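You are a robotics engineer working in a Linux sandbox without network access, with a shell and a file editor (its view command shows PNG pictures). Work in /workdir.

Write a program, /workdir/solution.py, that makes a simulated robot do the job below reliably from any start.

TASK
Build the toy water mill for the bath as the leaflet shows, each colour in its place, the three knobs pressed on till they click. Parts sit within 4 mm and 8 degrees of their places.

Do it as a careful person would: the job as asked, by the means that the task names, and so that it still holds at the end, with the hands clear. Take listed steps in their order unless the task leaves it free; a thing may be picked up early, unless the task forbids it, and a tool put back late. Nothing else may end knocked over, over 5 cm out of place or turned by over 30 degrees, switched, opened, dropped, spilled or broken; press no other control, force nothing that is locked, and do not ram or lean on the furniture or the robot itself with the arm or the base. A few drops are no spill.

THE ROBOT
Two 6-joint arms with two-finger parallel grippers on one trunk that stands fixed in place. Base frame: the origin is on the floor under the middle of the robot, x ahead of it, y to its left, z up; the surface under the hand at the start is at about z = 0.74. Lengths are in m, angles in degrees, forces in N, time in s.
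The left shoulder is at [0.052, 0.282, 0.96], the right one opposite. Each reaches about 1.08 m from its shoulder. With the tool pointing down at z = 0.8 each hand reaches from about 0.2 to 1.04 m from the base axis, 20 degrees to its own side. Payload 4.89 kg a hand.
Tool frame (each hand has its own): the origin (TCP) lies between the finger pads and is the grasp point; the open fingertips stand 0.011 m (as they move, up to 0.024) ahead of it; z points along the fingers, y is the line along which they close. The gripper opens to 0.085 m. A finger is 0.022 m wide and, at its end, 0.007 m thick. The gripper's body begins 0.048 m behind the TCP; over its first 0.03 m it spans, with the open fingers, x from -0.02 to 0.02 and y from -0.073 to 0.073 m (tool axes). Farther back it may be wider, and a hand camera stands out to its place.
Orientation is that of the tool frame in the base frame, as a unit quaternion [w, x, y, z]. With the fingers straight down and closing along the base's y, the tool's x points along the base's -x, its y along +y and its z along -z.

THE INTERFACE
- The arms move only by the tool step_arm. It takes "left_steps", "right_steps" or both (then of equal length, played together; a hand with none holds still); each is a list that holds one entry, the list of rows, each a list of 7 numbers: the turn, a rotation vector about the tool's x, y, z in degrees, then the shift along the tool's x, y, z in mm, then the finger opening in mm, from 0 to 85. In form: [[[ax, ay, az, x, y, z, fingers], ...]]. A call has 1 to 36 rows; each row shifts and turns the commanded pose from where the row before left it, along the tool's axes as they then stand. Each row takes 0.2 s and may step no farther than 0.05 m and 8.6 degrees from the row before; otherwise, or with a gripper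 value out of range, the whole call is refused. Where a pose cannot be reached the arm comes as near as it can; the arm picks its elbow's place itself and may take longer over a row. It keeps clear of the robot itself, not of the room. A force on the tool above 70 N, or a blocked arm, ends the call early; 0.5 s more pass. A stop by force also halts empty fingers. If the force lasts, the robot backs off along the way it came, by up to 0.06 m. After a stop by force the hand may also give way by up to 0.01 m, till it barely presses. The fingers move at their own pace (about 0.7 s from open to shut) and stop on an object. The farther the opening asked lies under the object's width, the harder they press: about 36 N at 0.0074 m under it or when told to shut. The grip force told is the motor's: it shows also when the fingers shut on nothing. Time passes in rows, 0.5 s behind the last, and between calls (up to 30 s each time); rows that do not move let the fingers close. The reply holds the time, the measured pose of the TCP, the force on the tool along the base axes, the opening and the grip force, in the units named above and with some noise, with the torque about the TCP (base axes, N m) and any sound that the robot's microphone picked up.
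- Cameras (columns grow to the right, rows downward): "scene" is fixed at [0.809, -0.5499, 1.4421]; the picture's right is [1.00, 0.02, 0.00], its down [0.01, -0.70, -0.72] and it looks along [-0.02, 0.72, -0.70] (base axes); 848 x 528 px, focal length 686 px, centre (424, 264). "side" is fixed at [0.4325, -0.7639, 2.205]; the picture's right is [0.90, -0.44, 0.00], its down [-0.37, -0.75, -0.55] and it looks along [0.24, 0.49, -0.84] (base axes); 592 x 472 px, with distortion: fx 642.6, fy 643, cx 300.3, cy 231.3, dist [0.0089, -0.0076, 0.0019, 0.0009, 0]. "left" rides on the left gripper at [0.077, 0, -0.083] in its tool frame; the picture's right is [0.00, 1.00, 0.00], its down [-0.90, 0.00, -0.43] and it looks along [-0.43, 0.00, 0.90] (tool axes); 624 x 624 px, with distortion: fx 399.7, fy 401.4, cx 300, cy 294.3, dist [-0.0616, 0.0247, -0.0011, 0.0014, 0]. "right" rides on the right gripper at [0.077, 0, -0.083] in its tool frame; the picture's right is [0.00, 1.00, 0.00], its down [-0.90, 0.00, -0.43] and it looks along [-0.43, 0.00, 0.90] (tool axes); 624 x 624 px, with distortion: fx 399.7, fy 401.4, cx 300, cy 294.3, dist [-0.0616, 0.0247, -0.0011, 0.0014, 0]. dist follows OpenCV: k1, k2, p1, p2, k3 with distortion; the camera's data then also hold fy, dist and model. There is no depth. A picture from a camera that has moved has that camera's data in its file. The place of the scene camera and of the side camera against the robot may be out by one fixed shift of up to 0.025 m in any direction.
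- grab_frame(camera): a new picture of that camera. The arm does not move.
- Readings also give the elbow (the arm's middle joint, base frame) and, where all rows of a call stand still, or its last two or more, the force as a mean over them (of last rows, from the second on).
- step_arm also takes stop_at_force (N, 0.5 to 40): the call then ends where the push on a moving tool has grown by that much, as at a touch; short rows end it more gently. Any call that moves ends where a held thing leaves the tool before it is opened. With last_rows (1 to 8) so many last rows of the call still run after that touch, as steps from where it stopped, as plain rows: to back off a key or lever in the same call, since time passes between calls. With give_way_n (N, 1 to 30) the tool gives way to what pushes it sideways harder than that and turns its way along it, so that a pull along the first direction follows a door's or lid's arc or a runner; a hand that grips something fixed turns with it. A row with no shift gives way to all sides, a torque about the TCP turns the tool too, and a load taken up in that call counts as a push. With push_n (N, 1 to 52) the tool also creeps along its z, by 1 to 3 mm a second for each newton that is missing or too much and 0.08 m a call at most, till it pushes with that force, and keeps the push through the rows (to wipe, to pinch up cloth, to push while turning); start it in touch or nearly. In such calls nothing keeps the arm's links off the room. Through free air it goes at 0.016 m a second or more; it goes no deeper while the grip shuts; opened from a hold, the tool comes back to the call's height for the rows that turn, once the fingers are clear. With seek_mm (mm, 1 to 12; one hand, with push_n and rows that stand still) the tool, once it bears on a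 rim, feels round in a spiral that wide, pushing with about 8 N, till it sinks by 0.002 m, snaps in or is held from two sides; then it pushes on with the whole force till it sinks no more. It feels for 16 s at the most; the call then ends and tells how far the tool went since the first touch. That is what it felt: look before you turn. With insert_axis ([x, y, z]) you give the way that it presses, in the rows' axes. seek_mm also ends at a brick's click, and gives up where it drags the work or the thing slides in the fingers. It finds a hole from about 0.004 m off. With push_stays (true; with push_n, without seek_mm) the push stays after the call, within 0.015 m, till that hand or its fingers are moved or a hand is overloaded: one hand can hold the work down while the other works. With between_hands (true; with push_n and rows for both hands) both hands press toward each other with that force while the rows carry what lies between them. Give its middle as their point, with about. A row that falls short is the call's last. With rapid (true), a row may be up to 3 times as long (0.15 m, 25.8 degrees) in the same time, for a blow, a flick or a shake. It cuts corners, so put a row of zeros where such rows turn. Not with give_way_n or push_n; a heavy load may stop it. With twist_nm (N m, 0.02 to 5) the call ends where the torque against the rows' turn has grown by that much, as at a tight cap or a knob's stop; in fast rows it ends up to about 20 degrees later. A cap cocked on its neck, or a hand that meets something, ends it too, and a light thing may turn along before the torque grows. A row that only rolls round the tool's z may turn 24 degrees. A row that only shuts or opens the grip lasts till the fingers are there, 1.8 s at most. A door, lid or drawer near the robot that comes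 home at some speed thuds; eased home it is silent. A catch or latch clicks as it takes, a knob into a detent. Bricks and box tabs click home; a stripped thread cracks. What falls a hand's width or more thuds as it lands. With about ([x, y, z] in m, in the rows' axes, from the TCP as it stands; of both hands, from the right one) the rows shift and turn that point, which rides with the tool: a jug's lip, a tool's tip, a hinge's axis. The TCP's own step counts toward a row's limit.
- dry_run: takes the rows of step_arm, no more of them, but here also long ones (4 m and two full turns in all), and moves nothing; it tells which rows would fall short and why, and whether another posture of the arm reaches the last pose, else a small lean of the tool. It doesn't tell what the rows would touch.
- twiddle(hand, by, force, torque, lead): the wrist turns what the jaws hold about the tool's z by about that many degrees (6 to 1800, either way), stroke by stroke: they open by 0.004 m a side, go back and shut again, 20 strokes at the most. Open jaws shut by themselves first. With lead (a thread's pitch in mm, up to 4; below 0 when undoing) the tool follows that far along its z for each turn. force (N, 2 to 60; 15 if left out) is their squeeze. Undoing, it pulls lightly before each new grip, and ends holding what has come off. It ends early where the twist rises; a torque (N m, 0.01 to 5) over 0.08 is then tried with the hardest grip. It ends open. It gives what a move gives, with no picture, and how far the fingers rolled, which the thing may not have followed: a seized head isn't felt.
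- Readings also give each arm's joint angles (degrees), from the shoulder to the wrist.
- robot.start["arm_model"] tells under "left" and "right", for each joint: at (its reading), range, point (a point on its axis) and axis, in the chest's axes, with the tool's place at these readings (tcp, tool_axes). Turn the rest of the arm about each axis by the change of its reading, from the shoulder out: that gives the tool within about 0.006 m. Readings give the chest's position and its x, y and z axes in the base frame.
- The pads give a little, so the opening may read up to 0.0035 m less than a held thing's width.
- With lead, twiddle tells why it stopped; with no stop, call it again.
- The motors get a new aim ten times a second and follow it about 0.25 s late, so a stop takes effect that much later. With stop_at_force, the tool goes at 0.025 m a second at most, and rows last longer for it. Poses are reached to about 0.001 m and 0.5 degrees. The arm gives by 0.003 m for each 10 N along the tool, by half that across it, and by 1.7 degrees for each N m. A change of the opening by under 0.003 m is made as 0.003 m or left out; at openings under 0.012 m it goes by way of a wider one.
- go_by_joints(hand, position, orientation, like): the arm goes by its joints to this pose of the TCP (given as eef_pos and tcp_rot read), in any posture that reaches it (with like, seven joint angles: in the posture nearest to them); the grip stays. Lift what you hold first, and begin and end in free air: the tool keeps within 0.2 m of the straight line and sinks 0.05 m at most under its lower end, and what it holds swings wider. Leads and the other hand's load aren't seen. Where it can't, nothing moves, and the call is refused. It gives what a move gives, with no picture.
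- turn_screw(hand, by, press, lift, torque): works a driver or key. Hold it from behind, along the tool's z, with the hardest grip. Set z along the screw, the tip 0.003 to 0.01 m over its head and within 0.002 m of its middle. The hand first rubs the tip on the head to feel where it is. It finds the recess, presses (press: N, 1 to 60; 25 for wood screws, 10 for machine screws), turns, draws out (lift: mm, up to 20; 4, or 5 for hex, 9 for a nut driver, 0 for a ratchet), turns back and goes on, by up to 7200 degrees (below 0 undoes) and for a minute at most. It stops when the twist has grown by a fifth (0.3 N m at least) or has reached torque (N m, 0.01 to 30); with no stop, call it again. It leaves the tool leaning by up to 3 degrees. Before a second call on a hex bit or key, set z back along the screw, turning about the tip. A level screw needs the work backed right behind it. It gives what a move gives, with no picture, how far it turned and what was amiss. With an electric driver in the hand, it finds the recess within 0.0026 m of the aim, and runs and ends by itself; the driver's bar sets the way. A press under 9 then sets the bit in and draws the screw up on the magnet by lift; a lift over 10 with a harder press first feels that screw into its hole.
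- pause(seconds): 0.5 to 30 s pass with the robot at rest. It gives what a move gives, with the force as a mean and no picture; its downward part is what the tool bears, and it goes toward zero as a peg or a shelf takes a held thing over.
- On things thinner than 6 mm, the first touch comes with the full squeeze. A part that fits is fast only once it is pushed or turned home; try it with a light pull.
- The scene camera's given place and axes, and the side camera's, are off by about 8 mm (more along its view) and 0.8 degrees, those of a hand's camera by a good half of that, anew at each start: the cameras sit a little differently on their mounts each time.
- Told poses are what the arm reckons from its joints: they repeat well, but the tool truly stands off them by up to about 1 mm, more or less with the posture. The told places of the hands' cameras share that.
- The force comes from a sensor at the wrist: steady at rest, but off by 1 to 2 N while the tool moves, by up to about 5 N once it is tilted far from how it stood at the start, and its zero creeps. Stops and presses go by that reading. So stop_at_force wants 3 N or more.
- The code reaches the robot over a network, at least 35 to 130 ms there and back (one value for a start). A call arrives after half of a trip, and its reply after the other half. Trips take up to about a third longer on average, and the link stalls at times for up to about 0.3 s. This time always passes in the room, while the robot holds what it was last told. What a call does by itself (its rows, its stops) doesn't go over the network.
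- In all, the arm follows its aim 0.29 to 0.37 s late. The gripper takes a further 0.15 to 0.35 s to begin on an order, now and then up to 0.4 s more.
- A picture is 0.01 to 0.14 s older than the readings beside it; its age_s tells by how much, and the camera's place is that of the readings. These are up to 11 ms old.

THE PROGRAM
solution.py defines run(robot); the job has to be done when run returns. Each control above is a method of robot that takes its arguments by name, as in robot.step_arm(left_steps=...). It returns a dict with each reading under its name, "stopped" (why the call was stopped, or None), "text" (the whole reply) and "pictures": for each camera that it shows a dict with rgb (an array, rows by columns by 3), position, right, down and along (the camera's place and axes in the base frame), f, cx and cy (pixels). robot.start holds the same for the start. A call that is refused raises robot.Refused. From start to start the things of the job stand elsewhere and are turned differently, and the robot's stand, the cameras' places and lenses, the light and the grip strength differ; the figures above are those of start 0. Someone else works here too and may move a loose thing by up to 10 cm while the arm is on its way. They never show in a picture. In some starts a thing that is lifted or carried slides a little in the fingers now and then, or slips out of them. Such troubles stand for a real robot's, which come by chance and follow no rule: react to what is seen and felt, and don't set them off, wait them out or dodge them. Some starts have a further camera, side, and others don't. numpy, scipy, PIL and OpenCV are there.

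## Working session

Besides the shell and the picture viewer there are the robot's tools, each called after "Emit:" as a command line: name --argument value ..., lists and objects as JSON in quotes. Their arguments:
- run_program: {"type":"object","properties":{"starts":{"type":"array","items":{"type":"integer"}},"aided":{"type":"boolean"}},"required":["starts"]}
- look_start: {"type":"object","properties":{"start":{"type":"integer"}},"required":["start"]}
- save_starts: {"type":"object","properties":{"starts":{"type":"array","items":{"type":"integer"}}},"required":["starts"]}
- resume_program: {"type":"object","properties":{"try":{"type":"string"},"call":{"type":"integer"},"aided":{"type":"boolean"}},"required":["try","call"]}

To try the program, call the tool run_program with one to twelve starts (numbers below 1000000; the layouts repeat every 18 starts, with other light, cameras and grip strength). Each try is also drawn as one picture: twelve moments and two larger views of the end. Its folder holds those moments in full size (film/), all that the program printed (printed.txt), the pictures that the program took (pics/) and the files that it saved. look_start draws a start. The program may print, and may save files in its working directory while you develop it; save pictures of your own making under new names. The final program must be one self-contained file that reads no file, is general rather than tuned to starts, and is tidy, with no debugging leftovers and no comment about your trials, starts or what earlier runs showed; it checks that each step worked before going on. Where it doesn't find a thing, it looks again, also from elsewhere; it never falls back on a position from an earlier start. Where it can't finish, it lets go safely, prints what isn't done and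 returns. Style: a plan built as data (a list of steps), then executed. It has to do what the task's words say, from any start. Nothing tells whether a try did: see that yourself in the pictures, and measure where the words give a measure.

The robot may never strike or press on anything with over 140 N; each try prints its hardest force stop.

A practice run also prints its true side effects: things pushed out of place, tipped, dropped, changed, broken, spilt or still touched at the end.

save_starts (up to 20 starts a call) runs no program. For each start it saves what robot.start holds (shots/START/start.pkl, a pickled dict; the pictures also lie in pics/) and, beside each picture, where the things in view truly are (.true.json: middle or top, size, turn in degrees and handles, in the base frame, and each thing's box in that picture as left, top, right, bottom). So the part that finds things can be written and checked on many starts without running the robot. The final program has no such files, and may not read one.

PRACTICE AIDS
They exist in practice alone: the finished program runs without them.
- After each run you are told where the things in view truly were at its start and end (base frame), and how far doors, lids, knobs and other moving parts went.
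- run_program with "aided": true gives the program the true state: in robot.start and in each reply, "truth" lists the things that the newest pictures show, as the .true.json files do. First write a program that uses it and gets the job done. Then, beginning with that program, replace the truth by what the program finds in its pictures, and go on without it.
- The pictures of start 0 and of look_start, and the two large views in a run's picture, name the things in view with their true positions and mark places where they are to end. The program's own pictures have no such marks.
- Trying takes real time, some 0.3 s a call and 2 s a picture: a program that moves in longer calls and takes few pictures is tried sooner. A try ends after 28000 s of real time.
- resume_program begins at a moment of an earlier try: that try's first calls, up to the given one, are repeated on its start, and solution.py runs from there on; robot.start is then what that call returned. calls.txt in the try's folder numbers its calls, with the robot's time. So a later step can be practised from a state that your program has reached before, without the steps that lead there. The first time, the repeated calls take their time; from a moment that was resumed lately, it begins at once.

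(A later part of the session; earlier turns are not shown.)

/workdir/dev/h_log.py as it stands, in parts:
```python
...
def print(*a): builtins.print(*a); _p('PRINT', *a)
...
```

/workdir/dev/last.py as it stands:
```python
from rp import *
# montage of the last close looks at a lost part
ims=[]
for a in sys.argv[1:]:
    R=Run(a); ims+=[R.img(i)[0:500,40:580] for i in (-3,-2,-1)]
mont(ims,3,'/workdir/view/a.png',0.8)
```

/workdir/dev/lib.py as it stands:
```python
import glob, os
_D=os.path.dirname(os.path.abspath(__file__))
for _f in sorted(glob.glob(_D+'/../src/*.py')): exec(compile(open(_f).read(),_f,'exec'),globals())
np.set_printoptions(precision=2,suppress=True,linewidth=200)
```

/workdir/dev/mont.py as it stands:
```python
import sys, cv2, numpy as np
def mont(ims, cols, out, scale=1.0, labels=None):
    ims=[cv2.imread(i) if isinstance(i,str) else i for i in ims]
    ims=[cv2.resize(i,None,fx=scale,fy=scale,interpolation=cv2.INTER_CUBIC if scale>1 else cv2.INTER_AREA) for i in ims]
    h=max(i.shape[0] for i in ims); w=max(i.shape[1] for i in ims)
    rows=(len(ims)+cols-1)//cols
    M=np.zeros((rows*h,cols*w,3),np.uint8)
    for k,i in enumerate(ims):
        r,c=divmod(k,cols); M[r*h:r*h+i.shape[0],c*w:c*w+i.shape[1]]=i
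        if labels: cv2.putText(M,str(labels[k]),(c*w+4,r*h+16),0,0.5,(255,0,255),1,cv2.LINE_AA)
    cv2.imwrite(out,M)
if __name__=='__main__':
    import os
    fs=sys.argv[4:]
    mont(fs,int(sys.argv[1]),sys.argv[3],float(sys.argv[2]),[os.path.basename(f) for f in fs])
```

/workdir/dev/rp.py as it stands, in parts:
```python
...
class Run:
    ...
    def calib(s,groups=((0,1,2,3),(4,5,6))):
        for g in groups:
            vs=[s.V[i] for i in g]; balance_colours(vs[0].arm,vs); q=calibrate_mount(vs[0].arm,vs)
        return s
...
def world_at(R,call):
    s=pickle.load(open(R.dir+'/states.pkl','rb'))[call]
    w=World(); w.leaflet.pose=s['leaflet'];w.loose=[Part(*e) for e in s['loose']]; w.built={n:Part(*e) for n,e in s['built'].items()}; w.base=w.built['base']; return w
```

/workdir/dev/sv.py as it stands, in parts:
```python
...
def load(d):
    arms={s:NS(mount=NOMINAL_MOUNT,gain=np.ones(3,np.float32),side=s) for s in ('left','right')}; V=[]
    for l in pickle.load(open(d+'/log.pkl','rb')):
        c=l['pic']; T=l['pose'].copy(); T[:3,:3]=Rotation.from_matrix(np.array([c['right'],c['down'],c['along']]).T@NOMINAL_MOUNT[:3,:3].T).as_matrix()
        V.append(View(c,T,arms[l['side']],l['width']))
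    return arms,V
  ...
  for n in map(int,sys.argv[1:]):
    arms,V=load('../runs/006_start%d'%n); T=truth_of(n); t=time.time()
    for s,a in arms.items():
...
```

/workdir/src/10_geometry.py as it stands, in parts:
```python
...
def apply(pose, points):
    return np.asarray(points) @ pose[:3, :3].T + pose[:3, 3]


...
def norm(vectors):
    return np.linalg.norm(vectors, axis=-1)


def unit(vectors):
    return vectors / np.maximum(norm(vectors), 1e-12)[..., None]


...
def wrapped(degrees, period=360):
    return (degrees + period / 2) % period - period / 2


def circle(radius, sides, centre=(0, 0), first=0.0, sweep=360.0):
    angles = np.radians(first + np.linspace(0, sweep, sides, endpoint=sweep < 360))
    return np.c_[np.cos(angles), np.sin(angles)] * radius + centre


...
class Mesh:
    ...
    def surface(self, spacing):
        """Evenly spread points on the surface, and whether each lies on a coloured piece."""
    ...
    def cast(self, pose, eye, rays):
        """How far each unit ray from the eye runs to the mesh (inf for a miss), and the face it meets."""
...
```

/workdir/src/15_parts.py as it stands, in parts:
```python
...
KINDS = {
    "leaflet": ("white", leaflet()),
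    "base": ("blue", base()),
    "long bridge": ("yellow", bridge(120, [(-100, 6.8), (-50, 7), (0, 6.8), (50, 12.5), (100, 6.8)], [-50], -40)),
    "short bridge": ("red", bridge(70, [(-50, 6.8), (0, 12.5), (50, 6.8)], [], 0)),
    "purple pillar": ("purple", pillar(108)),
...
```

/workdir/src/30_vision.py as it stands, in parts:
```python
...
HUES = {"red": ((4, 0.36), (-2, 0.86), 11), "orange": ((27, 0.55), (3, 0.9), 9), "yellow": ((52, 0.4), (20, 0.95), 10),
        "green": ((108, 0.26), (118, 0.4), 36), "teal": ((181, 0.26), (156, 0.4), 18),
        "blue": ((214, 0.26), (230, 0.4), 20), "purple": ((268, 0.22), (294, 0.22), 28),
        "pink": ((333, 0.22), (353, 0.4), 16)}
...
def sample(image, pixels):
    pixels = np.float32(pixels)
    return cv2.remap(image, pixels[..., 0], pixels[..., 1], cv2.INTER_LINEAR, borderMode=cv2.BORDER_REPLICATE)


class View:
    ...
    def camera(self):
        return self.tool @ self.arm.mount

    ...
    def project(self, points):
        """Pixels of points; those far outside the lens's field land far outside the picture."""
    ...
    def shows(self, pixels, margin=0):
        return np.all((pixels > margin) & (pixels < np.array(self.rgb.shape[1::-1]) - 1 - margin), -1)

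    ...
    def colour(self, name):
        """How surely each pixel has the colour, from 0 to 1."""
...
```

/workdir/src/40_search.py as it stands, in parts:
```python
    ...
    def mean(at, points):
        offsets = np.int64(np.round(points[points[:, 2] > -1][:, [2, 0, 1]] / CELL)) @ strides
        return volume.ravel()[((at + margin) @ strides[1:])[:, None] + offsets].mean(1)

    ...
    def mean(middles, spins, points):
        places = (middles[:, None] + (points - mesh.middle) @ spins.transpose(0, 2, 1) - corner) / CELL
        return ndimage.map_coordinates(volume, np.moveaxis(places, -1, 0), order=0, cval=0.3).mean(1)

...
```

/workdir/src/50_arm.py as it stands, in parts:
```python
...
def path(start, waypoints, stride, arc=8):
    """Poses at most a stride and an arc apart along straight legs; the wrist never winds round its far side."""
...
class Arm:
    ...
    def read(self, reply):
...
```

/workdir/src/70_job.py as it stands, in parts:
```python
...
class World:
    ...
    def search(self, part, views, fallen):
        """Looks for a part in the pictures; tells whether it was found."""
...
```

View /workdir/view/a.png

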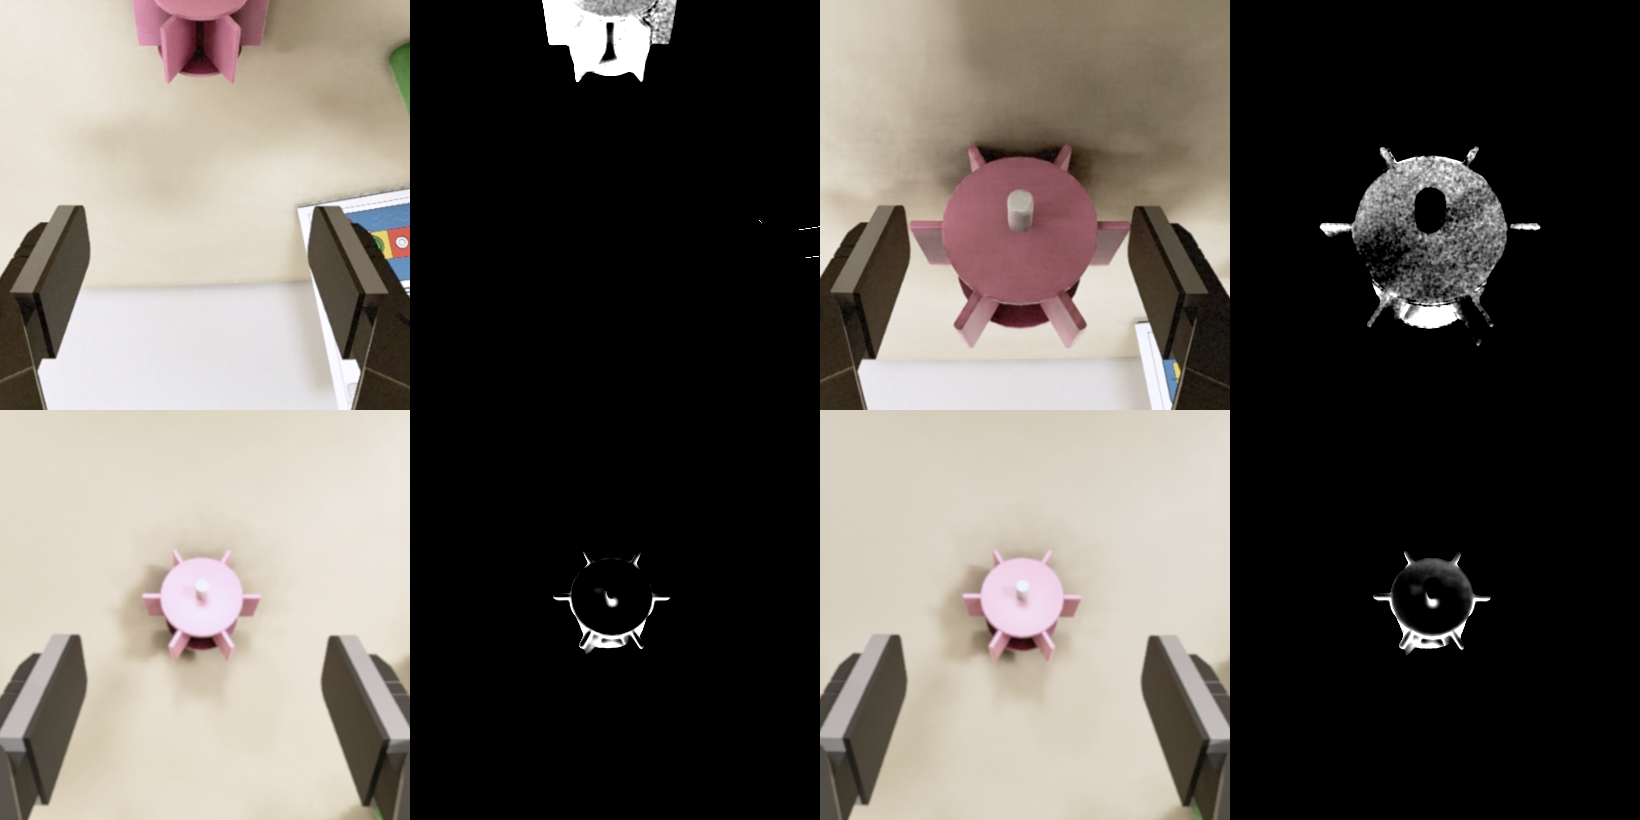

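```bash
cd /workdir/dev; ls ../runs | tr '\n' ' '; du -sh ../runs; df -h /workdir | tail -1; cat sv.py; for f in ../runs/01[0-4]_*/out.txt; do grep -H "fit [a-z ]* v1 " $f | awk '{for(i=1;i<=NF;i++) if($i=="cov"&&$(i+1)<0.5) print}' | sed 's/\.\.\/runs\///; s/\/out.txt: *fit//' | cut -c1-60; done | awk '{k=$2" "$3; c[k]++} END{for(k in c) print k,c[k]}'
```

```text
002_start0 003_start0 004_start0 005_start0 006_start1 006_start2 006_start3 006_start4 006_start5 006_start6 007_start1 008_start1 009_start1 009_start2 009_start3 010_start1 010_start2 010_start7 010_start8 011_start10 011_start11 011_start12 011_start2 011_start4 011_start5 011_start6 011_start9 012_start10 012_start13 012_start14 012_start15 012_start2 012_start4 013_start0 013_start14 013_start16 013_start17 013_start3 013_start7 014_start14 014_start17 014_start3 014_start5 014_start8 014_start9 5.6G	../runs
/dev/vda        252G  7.1G   75G   9% /
from lib import *
import pickle,json,time,sys
from types import SimpleNamespace as NS
from mont import mont
NAMES={'water mill base':'base','long mill bridge':'long bridge','short mill bridge':'short bridge','mill spinner':'spinner','mill sieve':'sieve','toy buoy':'buoy'}
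def kind_of(n): return NAMES.get(n) or n.replace(' mill','').replace(' paddle','')
def truth_of(start):
    T={}
    for f in ('scene','side','left','right'):
        try: th=json.load(open('../shots/%d/pics/000_%s.true.json'%(start%18,f)))['things']
        except FileNotFoundError: continue
        for t in th:
            k=kind_of(t['name']); e=(np.array(t['centre'])*1000,t['yaw'])
            if all(norm(e[0]-o[0])>5 for o in T.get(k,[])): T.setdefault(k,[]).append(e)
    return T
def load(d):
    arms={s:NS(mount=NOMINAL_MOUNT,gain=np.ones(3,np.float32),side=s) for s in ('left','right')}; V=[]
    for l in pickle.load(open(d+'/log.pkl','rb')):
        c=l['pic']; T=l['pose'].copy(); T[:3,:3]=Rotation.from_matrix(np.array([c['right'],c['down'],c['along']]).T@NOMINAL_MOUNT[:3,:3].T).as_matrix()
        V.append(View(c,T,arms[l['side']],l['width']))
    return arms,V
if __name__=='__main__':
  for n in map(int,sys.argv[1:]):
    arms,V=load('../runs/006_start%d'%n); T=truth_of(n); t=time.time()
    for s,a in arms.items():
        vs=[v for v in V if v.arm is a]; balance_colours(a,vs); calibrate_mount(a,vs); print(n,s,a.gain,step_between(NOMINAL_MOUNT,a.mount))
    print('t %.1f'%(time.time()-t)); known=[]
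    for kind in KINDS:
      for _ in range(max(1,sum(s.kind==kind for s in PLAN))):
        p=Part(kind); t=time.time(); G=guesses(p,V,known,p.shape.rests[:1]); t1=time.time()
        F=[fit_part(p,g,V,known,ON_TABLE,(6,4,2.5)) for _,g in G[:3]]
        p.pose=F[0].pose; known.append(p)
        e=min((p.middle-c for c,y in T.get(kind,[(p.middle,0)])),key=norm)[:2]
        print('%-14s'%kind,e,' | '.join('%.2f %.2f %d'%(s,f.support,f.count) for (s,_),f in zip(G,F)),'t %.1f %.1f'%(t1-t,time.time()-t1))
    for it in range(3):
        for s,a in arms.items(): calibrate_mount(a,[v for v in V if v.arm is a],known)
        for p in known: p.pose=fit_part(p,p.pose,V,known,ON_TABLE,(2.5,)).pose
        print([step_between(NOMINAL_MOUNT,a.mount) for a in arms.values()])
red knob 1
green pillar 15
pink wheel 23
spinner v1 9
large funnel 3
orange pillar 30
red wheel 7
sieve v1 3
small funnel 1
base v1 137
yellow wheel 4
purple pillar 29
buoy v1 5
```

```bash
cd /workdir/dev; cat > c1.py <<'E'
from rp import *
import glob
# per view and part: pixels of the part (raw balanced rgb) for colour statistics
out=[]
names=[os.path.basename(d) for d in sorted(glob.glob('../runs/01[1-4]_*'))]
for nm in names[int(sys.argv[1])::2]:
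    try: R=Run(nm+'' ) if not nm.endswith('start1') else None
    except Exception as e: print(nm,e); continue
    R.calib(); st=pickle.load(open(R.dir+'/states.pkl','rb')); calls=sorted(st)
    lines=open(R.dir+'/out.txt').read()
    for c in calls:
        w=world_at(R,c)
        idx=[i for i,a in enumerate(R.at) if a>c][:2]
        if c==calls[0]: idx=list(range(7))+idx
        if 'FORCED' in lines and c>0:
            # call numbers drift after forced drops
            first=lines.index('FORCED'); import re
            n=int(re.findall(r'#(\d+)',lines[:first])[-1])
            if c>n-8: break
        for i in idx:
            v=R.V[i]
            for p in w.known:
                if p.kind=='leaflet': continue
                points,col=p.mesh.surface(3); points=apply(p.pose,points[col]); eye,px=v.camera[:3,3],v.project(points); ins=v.shows(px,2)
                if ins.sum()<30: continue
                rays,depth=unit(points[ins]-eye),norm(points[ins]-eye)
                free=p.mesh.cast(p.pose,eye,rays)[0]>depth-0.5
                for mesh,place in v.hand+[(o.mesh,o.pose) for o in w.known if o is not p]:
                    free[free]=mesh.cast(place,eye,rays[free])[0]>depth[free]+0.5
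                if free.sum()<30: continue
                q=px[ins][free]; q=q[np.random.permutation(len(q))[:300]]
                out.append((nm,v.arm.side,i,p.kind,float(depth.mean()),np.stack([sample(ch,q[None])[0] for ch in v.hsv]+[sample(v.colour(p.colour),q[None])[0]],1)))
            v.maps={}; v.__dict__.pop('image',None); v.__dict__.pop('hsv',None); v.__dict__.pop('tint',None)
    print(nm,len(out),flush=True)
pickle.dump(out,open('/tmp/col%s.pkl'%sys.argv[1],'wb'))
E
(timeout 560 python3 c1.py 0 > /tmp/c0.txt 2>&1 &) ; timeout 560 python3 c1.py 1 | tail -3; sleep 15; tail -3 /tmp/c0.txt
```

```text
014_start17 2093
014_start5 2221
014_start9 2316
014_start14 2368
014_start3 2511
014_start8 2591
```

```bash
cd /workdir/dev; cat > c2.py <<'E'
from lib import *
import pickle
D=pickle.load(open('/tmp/col0.pkl','rb'))+pickle.load(open('/tmp/col1.pkl','rb'))
from collections import defaultdict
by=defaultdict(list)
for d in D: by[KINDS[d[3]][0]].append(d)
for c,ds in by.items():
    cov=np.array([d[5][:,3].mean() for d in ds]); print(c,len(ds),'cov pct 1,3,10,50',np.percentile(cov,[1,3,10,50]).round(2))
# scatter: hue vs value and sat vs value, per colour
cols=['red','pink','purple','orange','yellow','green','teal','blue']
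bgr=dict(red=(0,0,255),pink=(200,120,255),purple=(200,0,130),orange=(0,140,255),yellow=(0,200,200),green=(0,160,0),teal=(160,160,0),blue=(255,60,0),white=(120,120,120))
img=np.full((1000,1500,3),255,np.uint8)
for c in cols:
    for d in by[c]:
        a=d[5]; 
        if a[:,3].mean()<0.12: continue
        for k,(lo,hi) in enumerate([(0.12,0.3),(0.3,0.55),(0.55,0.8),(0.8,2)]):
            m=(a[:,2]>=lo)&(a[:,2]<hi)
            if m.sum()<25: continue
            h=np.median(wrapped(a[m,0]-HUES[c][0][0]))+HUES[c][0][0]; s=np.median(a[m,1])
            cv2.circle(img,(int(((h+150)%360)*4),int(k*250+245-s*240)),2,bgr[c],-1)
for h in range(0,360,10):
    x=int(((h+150)%360)*4); cv2.line(img,(x,0),(x,999),(230,230,230) if h%30 else (180,180,180),1)
    if h%30==0: cv2.putText(img,str(h),(x,12),0,.4,(0,0,0))
for k in range(4):
    for s in np.arange(0,1,.2): y=int(k*250+245-s*240); cv2.line(img,(0,y),(1499,y),(220,220,220) if s else (0,0,0),1)
cv2.imwrite('/workdir/view/a.png',img)
E
python3 c2.py
```

```text
blue 885 cov pct 1,3,10,50 [0.51 0.64 0.78 0.94]
yellow 528 cov pct 1,3,10,50 [0.61 0.72 0.83 0.95]
red 909 cov pct 1,3,10,50 [0.28 0.54 0.66 0.85]
purple 335 cov pct 1,3,10,50 [0.24 0.36 0.52 0.7 ]
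orange 579 cov pct 1,3,10,50 [0.34 0.49 0.61 0.81]
green 701 cov pct 1,3,10,50 [0.01 0.6  0.76 0.89]
pink 193 cov pct 1,3,10,50 [0.28 0.43 0.63 0.85]
teal 198 cov pct 1,3,10,50 [0.19 0.31 0.42 0.72]
white 579 cov pct 1,3,10,50 [0.36 0.49 0.63 0.86]
```

View /workdir/view/a.png

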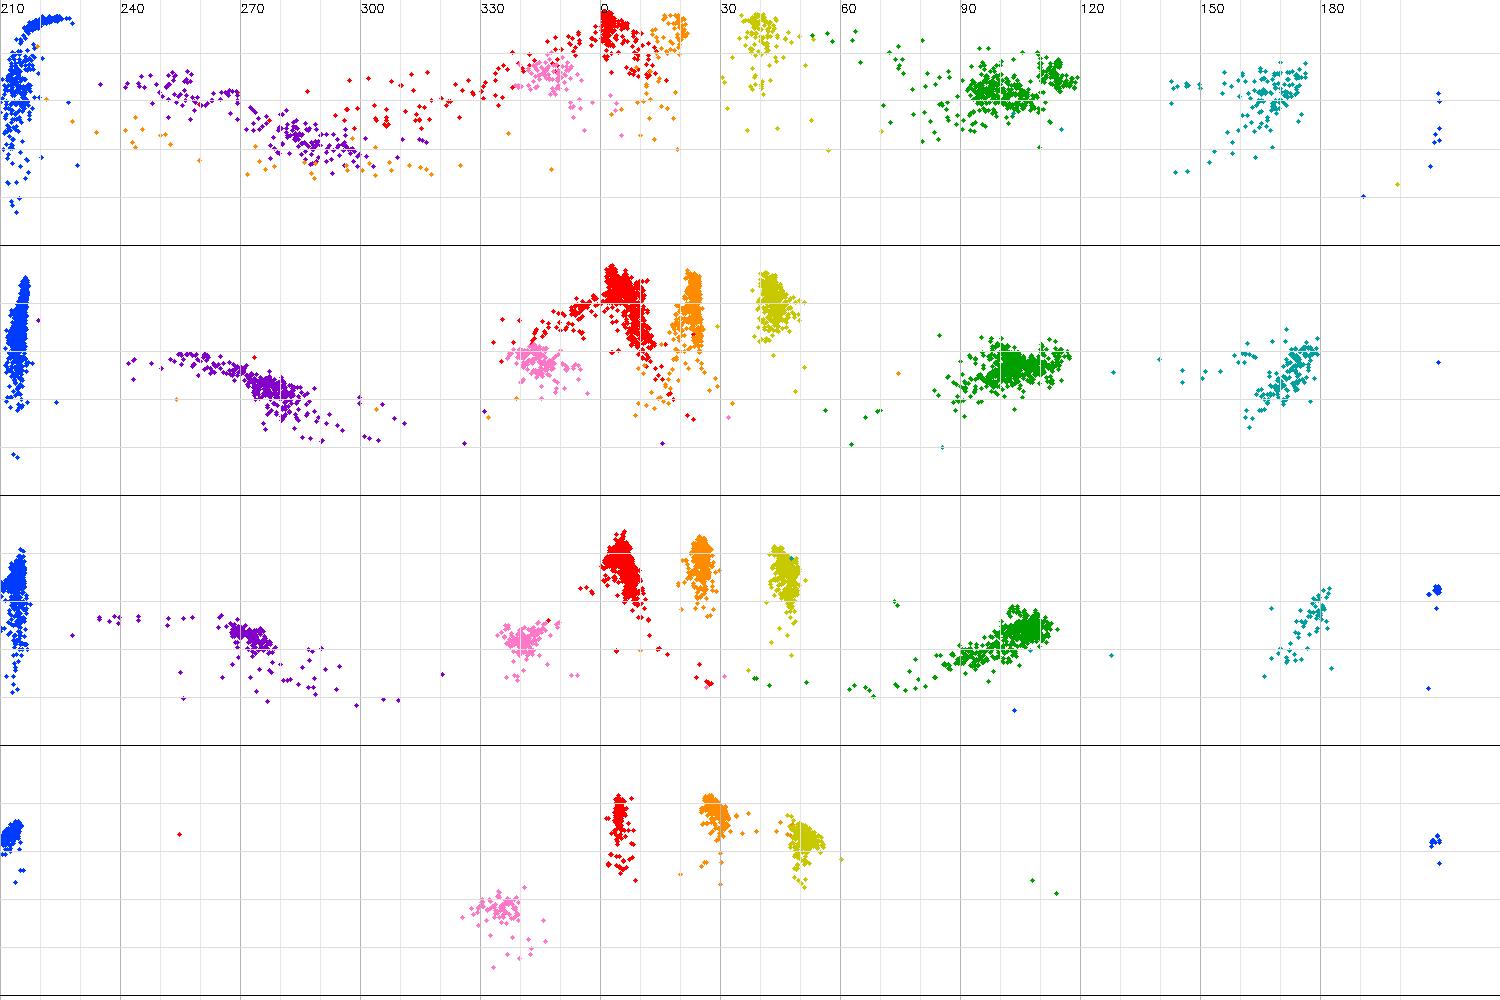

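```bash
cd /workdir/runs; awk '/FORCED DROP white knob/{n++} n>=2' 014_start3/out.txt | grep -v "^    check\|LOOK\|fit base\|fit large\|fit sieve\|^    held" | awk '/^  #/{ if(keep) print; next} /SHOVE/{keep=1} /SURVEY|INSPECT/{keep=0} {print}' | cut -c1-190 | head -130; cd ../dev; python3 last.py 014_start3
```

```text
FORCED DROP white knob row 3
   at [818.6 137.1 936.5]
PRINT Trouble: the white knob slipped out of the fingers
SURVEY  real 1246
TRACK_DOWN  real 1266
    find white knob ('113/128', array([802.8, 194.8, 750.4]), array([ 0.99,  0.16, -0.  ]), '') 7.8s
INSPECT  real 1274
    find white knob ('93/114', array([803.3, 194.4, 750.3]), array([0.99, 0.16, 0.  ]), '') 4.5s
    fit white knob v3 78/125 cov 0.72 at [803.7 195.3 755. ] d [ 0.4   0.87  4.67 -4.76  2.22  1.36] 
PERFORM middle white knob call 530 real 1296
TAKE white knob left cost 3.7 w 22 bite 7 5/1>8/-16 real 1297
    fit white knob v1 27/45 cov 0.77 at [801.2 194.8 755. ] d [-2.48 -0.51 -0.03  0.   -0.   -0.74] 
    fit white knob v1 26/60 cov 0.64 at [802.5 194.4 755. ] d [ 1.36 -0.34  0.01  0.    0.   -0.12] 
INSERT  real 1308
    fit green pillar v1 27/29 cov 0.64 at [892.  136.4 881.5] d [ 0.42  0.38  0.02  0.12  0.01 -0.01] true-est [ 0.97 -0.38  0.47] tilt 0 yaw 88.0
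    fit green pillar v2 46/49 cov 0.65 at [892.  136.3 881.6] d [-0.02  0.06  0.01  0.04  0.03 -0.  ] true-est [ 1.04 -0.27  0.44] tilt 0 yaw 88.0
    fit green pillar v2 46/50 cov 0.66 at [891.9 136.3 881.6] d [-0.14  0.06  0.01  0.01  0.03 -0.01] true-est [ 1.14 -0.3   0.4 ] tilt 0 yaw 88.0
    fit green pillar v2 48/52 cov 0.64 at [891.9 136.4 881.6] d [-0.23 -0.16  0.01  0.04  0.04 -0.01] true-est [ 1.13 -0.42  0.37] tilt 0 yaw 88.0
    fit green pillar v2 46/51 cov 0.64 at [891.8 136.3 881.6] d [ 0.05  0.19  0.01  0.02  0.04 -0.01] true-est [ 1.17 -0.34  0.43] tilt 0 yaw 88.0
    fit green pillar v2 48/51 cov 0.64 at [891.8 136.3 881.6] d [ 0.05  0.03  0.01 -0.02  0.04 -0.01] true-est [ 1.18 -0.31  0.41] tilt 0 yaw 88.0
    fit green pillar v2 46/50 cov 0.64 at [891.8 136.3 881.6] d [ 0.04 -0.08  0.01 -0.    0.04 -0.01] true-est [ 1.22 -0.32  0.39] tilt 0 yaw 88.0
PRINT Trouble: the middle white knob doesn't go into its place
PUT_DOWN  real 1405
RELEASE  real 1419
SURVEY  real 1422
TRACK_DOWN  real 1445
    find white knob ('98/127', array([801.1, 194. , 750.5]), array([0.99, 0.16, 0.  ]), '') 6.9s
INSPECT  real 1452
    find white knob ('101/124', array([802.1, 193.8, 749.6]), array([0.89, 0.46, 0.01]), '') 5.0s
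    fit white knob v3 73/128 cov 0.73 at [802.3 194.2 755.1] d [ 0.26  0.34  5.53 -2.07  1.55 -0.48] 
PERFORM middle white knob call 598 real 1477
TAKE white knob left cost 3.1 w 22 bite 5.5 13/-0>15/44 real 1478
    fit white knob v1 30/51 cov 0.79 at [800.3 194.5 755.1] d [-2.05  0.39 -0.02  0.   -0.   -3.56] 
    fit white knob v1 18/60 cov 0.63 at [800.1 193.6 755.1] d [-0.2  -0.96 -0.06  0.    0.   -0.03] 
INSERT  real 1490
FORCED DROP white knob row 8
   at [864.8 149.1 975.6]
PRINT Trouble: the white knob slipped out of the fingers
SURVEY  real 1501
TRACK_DOWN  real 1524
    find white knob ('108/122', array([864. , 135.7, 762.9]), array([ 0.09,  0.72, -0.68]), '') 6.5s
INSPECT  real 1530
    find white knob ('85/89', array([863.9, 135.5, 763.7]), array([0.2 , 0.98, 0.02]), '') 5.0s
    fit white knob v3 40/69 cov 0.62 at [863.  133.2 765.1] d [-0.91 -2.31  1.31  1.23 -1.51  0.31] 
PERFORM middle white knob call 630 real 1558
MAKE_WAY  real 1558
SHOVE  real 1558
PRINT Trouble: the white knob couldn't be grasped as it lay
SURVEY  real 1561
TRACK_DOWN  real 1590
    find white knob ('118/127', array([863.3, 135.4, 764.1]), array([ 0.15,  0.77, -0.62]), '') 6.3s
INSPECT  real 1596
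    find white knob ('74/87', array([863.5, 135.2, 764.4]), array([ 0.41,  0.77, -0.49]), '') 4.6s
    fit white knob v3 43/86 cov 0.59 at [862.5 132.7 766.7] d [-0.98 -2.47  2.3  -0.59 -0.35  0.06] 
PERFORM middle white knob call 653 real 1622
MAKE_WAY  real 1622
SHOVE  real 1622
PRINT Trouble: the white knob couldn't be grasped as it lay
SURVEY  real 1625
TRACK_DOWN  real 1655
    find white knob ('110/122', array([863.7, 135.4, 763.5]), array([ 0.16,  0.75, -0.64]), '') 6.2s
INSPECT  real 1661
    find white knob ('76/86', array([863.8, 135.4, 764.2]), array([ 0.27,  0.83, -0.49]), '') 4.6s
    fit white knob v3 42/78 cov 0.62 at [863.  133.  765.4] d [-0.89 -2.42  1.19 -1.15 -0.14  0.18] 
PERFORM middle white knob call 676 real 1688
MAKE_WAY  real 1688
SHOVE  real 1688
PRINT Trouble: the white knob couldn't be grasped as it lay
SURVEY  real 1691
TRACK_DOWN  real 1719
    find white knob ('123/131', array([863.7, 135.6, 764.5]), array([ 0.47, -0.88, -0.07]), '') 5.3s
INSPECT  real 1724
    find white knob ('84/90', array([864.1, 135.7, 764. ]), array([-0.19, -0.98,  0.04]), '') 4.0s
    fit white knob v3 83/87 cov 0.62 at [864.1 135.7 764. ] d [ 1.51 -1.46 -0.05  2.53 -0.65 -2.52] 
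PERFORM middle white knob call 699 real 1749
MAKE_WAY  real 1749
SHOVE  real 1749
PRINT Trouble: the white knob couldn't be grasped as it lay
SURVEY  real 1752
TRACK_DOWN  real 1779
    find white knob ('107/121', array([863.4, 135.5, 763.9]), array([ 0.22,  0.69, -0.69]), '') 6.5s
INSPECT  real 1786
    find white knob ('77/88', array([863.8, 135.2, 764.1]), array([ 0.47,  0.75, -0.47]), '') 4.1s
    fit white knob v3 36/65 cov 0.62 at [863.1 133.3 765. ] d [-0.64 -1.86  0.88  3.08 -0.2  -0.06] 
PERFORM middle white knob call 722 real 1811
MAKE_WAY  real 1812
SHOVE  real 1812
PRINT Trouble: the white knob couldn't be grasped as it lay
SURVEY  real 1814
TRACK_DOWN  real 1842
    find white knob ('93/106', array([862.4, 133.4, 766.8]), array([-0.42, -0.01,  0.91]), '') 5.6s
INSPECT  real 1847
    find white knob ('65/79', array([863.7, 135.3, 764.1]), array([-0.29,  0.69,  0.67]), '') 4.2s
    fit white knob v3 45/74 cov 0.57 at [862.8 132.9 766.2] d [-0.84 -2.33  2.07 -1.94 -1.91 -0.27] 
PERFORM middle white knob call 745 real 1872
MAKE_WAY  real 1872
SHOVE  real 1872
PRINT Trouble: the white knob couldn't be grasped as it lay
SURVEY  real 1875
TRACK_DOWN  real 1903
    find white knob ('111/127', array([863.6, 135.3, 763.9]), array([ 0.1 ,  0.75, -0.66]), '') 6.8s
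INSPECT  real 1910
    find white knob ('72/84', array([863.6, 135.5, 764.2]), array([ 0.12,  0.85, -0.51]), '') 5.2s
    fit white knob v3 36/64 cov 0.60 at [862.9 133.1 765.3] d [-0.7  -2.48  1.09 -0.63  0.65 -0.08] 
PERFORM middle white knob call 768 real 1938
MAKE_WAY  real 1938
SHOVE  real 1938
PRINT Trouble: the white knob couldn't be grasped as it lay
  #769 t2103 l n26  [ 519.9  499.7 1039.7] F [0.52, -0.05, -0.67] w 85.1  g-p [0.1 0.3 0.3]
PRINT Not done: middle white knob, large funnel, sieve
```

View /workdir/view/a.png

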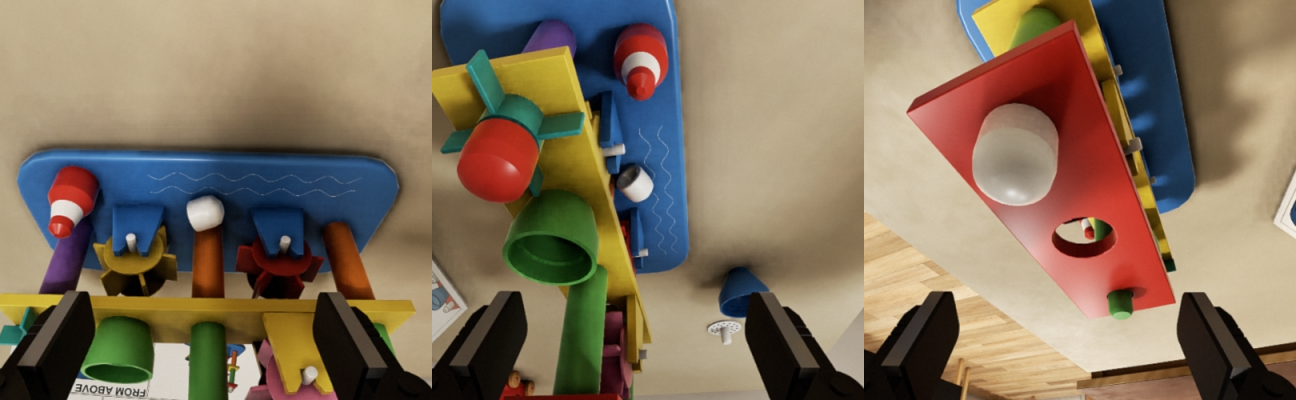

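```bash
cd /workdir/dev; grep -n -B12 "fit white knob v3" ../runs/014_start3/out.txt | grep "LOOK\|fit white" | head -16 | cut -c1-150; cat > t1.py <<'E'
from rp import *
import re
R=Run('014_start3').calib()
L=open(R.dir+'/out.txt').read().split('\n'); pics=[]; ims=[]; n=0
for l in L:
    m=re.search(r'LOOK \w+ pic (\d+)',l)
    if m: pics.append(int(m[1]))
    if 'fit white knob v3' in l:
        at=np.array(l.split('at [')[1].split(']')[0].split(),float); n+=1
        if n>4: break
        for i in pics[-3:]:
            v=R.V[i]; c=v.project(at).astype(int); im=cv2.copyMakeBorder(R.img(i),60,60,60,60,0)[c[1]:c[1]+120,c[0]:c[0]+120]
            ims.append(cv2.resize(im,None,fx=3,fy=3,interpolation=cv2.INTER_CUBIC))
mont(ims,3,'/workdir/view/a.png',0.8)
E
python3 t1.py
```

```text
895-    fit white knob v7 116/136 cov 0.78 at [789.2 137.4 750.4] d [ 0.01 -0.1   0.    0.   -0.   -0.05] 
901-  #484 LOOK left pic 155
903-  #486 LOOK left pic 156
905-  #488 LOOK left pic 157
907:    fit white knob v3 138/138 cov 0.69 at [895.  236.3 929.3] d [ 0.03 -0.01 -0.06  0.19  0.62 -1.12] 
976-  #525 LOOK left pic 168
978-  #527 LOOK left pic 169
981-  #530 LOOK left pic 170
983:    fit white knob v3 78/125 cov 0.72 at [803.7 195.3 755. ] d [ 0.4   0.87  4.67 -4.76  2.22  1.36] 
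1098-  #593 LOOK left pic 188
1100-  #595 LOOK left pic 189
1103-  #598 LOOK left pic 190
1105:    fit white knob v3 73/128 cov 0.73 at [802.3 194.2 755.1] d [ 0.26  0.34  5.53 -2.07  1.55 -0.48] 
1161-  #625 LOOK left pic 200
1163-  #627 LOOK left pic 201
1166-  #630 LOOK left pic 202
```

View /workdir/view/a.png

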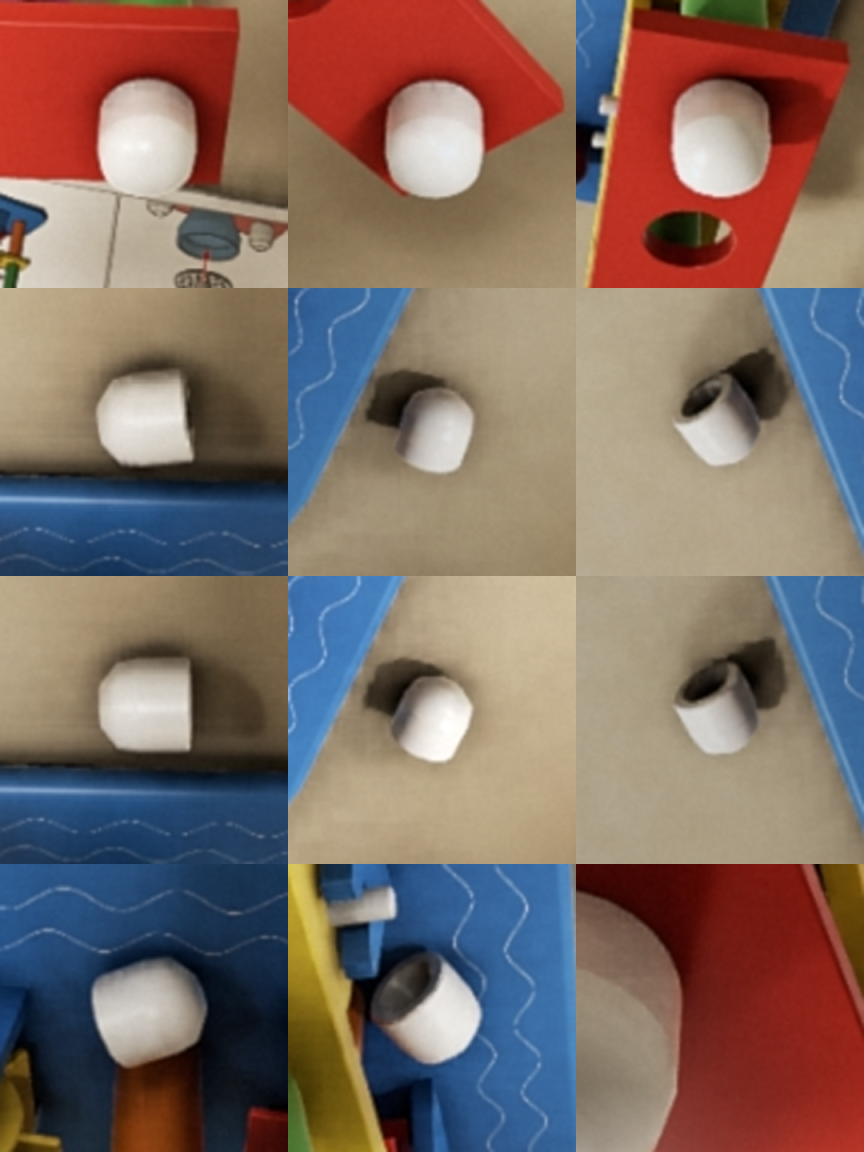

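```bash
cd /workdir/dev; grep -c "fit [a-z]* knob v[23] " ../runs/0*/out.txt | grep -v ":0"; cat > k1.py <<'E'
from rp import *
import re,glob
cases=[]; ims=[]
for d in sorted(glob.glob('../runs/0*/out.txt')):
    L=open(d).read().split('\n')
    if not any(re.search(r'fit \w+ knob v[23] ',l) for l in L): continue
    R=Run(d.split('/')[2]).calib(); pics=[]; last=None; call=0
    st=sorted(pickle.load(open(R.dir+'/states.pkl','rb')))
    for l in L:
        m=re.search(r'LOOK \w+ pic (\d+)',l)
        if m: pics.append(int(m[1]))
        m=re.search(r'PERFORM .* call (\d+)',l)
        if m: call=int(m[1])
        m=re.search(r'fit (\w+ knob) v([23]) ',l)
        if m:
            at=np.array(l.split('at [')[1].split(']')[0].split(),float)
            if last is not None and norm(at-last)<4 and cases[-1]['n']>1: continue
            n=cases[-1]['n']+1 if last is not None and norm(at-last)<4 else 1
            last=at; vs=[R.V[i] for i in pics[-int(m[2]):]]
            w=world_at(R,max(c for c in st if c<=call))
            others=[(p.kind,p.pose) for p in w.known if not (p.kind==m[1] and p in w.loose)]
            for v in vs: v.arm=NS(mount=v.arm.mount,gain=v.arm.gain)
            cases.append(dict(run=d,kind=m[1],at=at,views=vs,others=others,n=n))
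            row=[]
            for v in vs:
                c=np.clip(v.project(at).astype(int),0,620); im=cv2.copyMakeBorder(np.ascontiguousarray(v.rgb[...,::-1]),40,40,40,40,0)[c[1]:c[1]+80,c[0]:c[0]+80]
                row.append(cv2.resize(im,None,fx=2,fy=2,interpolation=cv2.INTER_CUBIC))
            row+=[row[0]*0]*(3-len(row)); row=np.hstack(row); cv2.putText(row,str(len(cases)-1),(3,15),0,.6,(0,255,0),2); ims.append(row)
pickle.dump(cases,open('/tmp/knobs.pkl','wb'))
mont(ims,3,'/workdir/view/a.png',1)
E
python3 k1.py
```

```text
../runs/009_start1/out.txt:7
../runs/009_start2/out.txt:1
../runs/013_start0/out.txt:1
../runs/013_start14/out.txt:2
../runs/014_start14/out.txt:1
../runs/014_start17/out.txt:2
../runs/014_start3/out.txt:10
../runs/014_start9/out.txt:9Traceback (most recent call last):
  File "/workdir/dev/k1.py", line 20, in <module>
    w=world_at(R,max(c for c in st if c<=call))
                 ~~~^^^^^^^^^^^^^^^^^^^^^^^^^^
ValueError: max() iterable argument is empty
```

View /workdir/view/a.png

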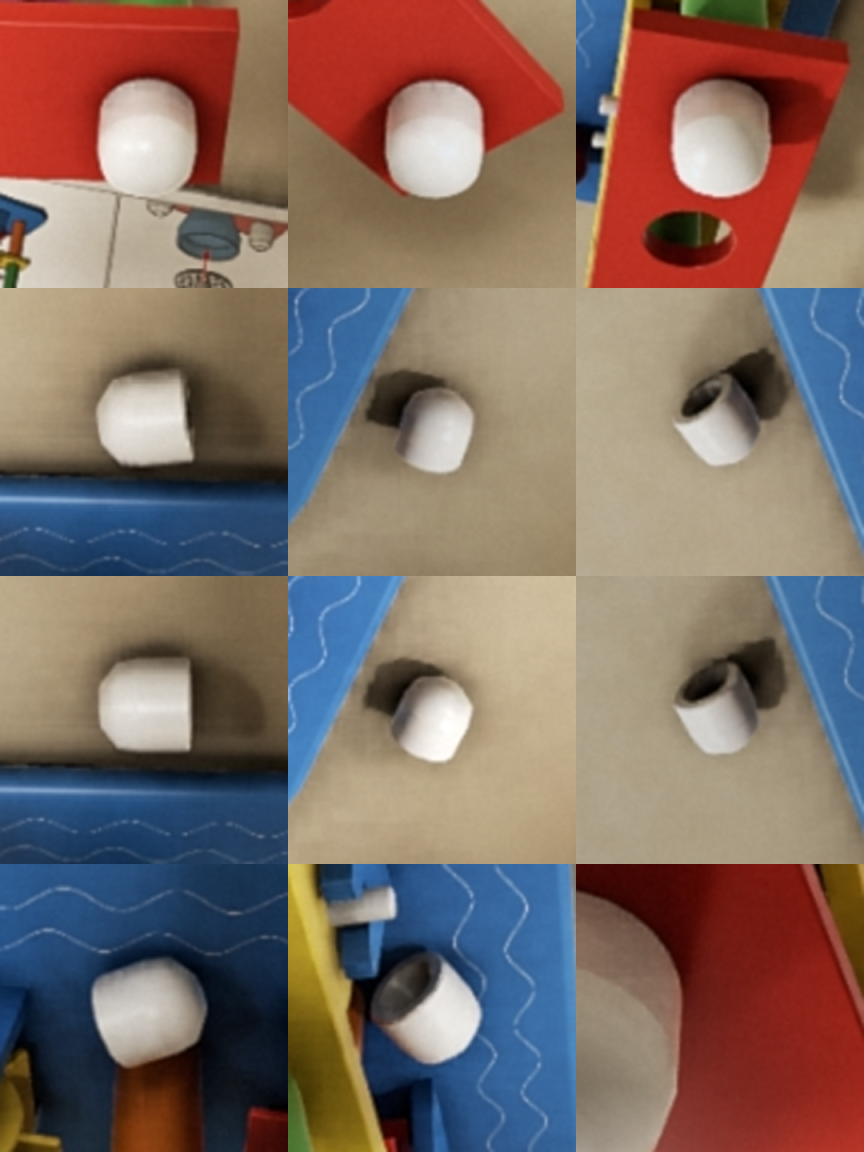

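```bash
cd /workdir/dev; python3 - <<'E'
s=open('k1.py').read()
s=s.replace("    for l in L:\n","    for prev,l in zip(['']+L,L):\n").replace("        if m:\n            at=","        if m and 'find' in prev and 'knob' in prev:\n            at=").replace("max(c for c in st if c<=call)","max([c for c in st if c<=call] or st[:1])")
open('k1.py','w').write(s)
E
python3 k1.py
```

```text
(no output)
```

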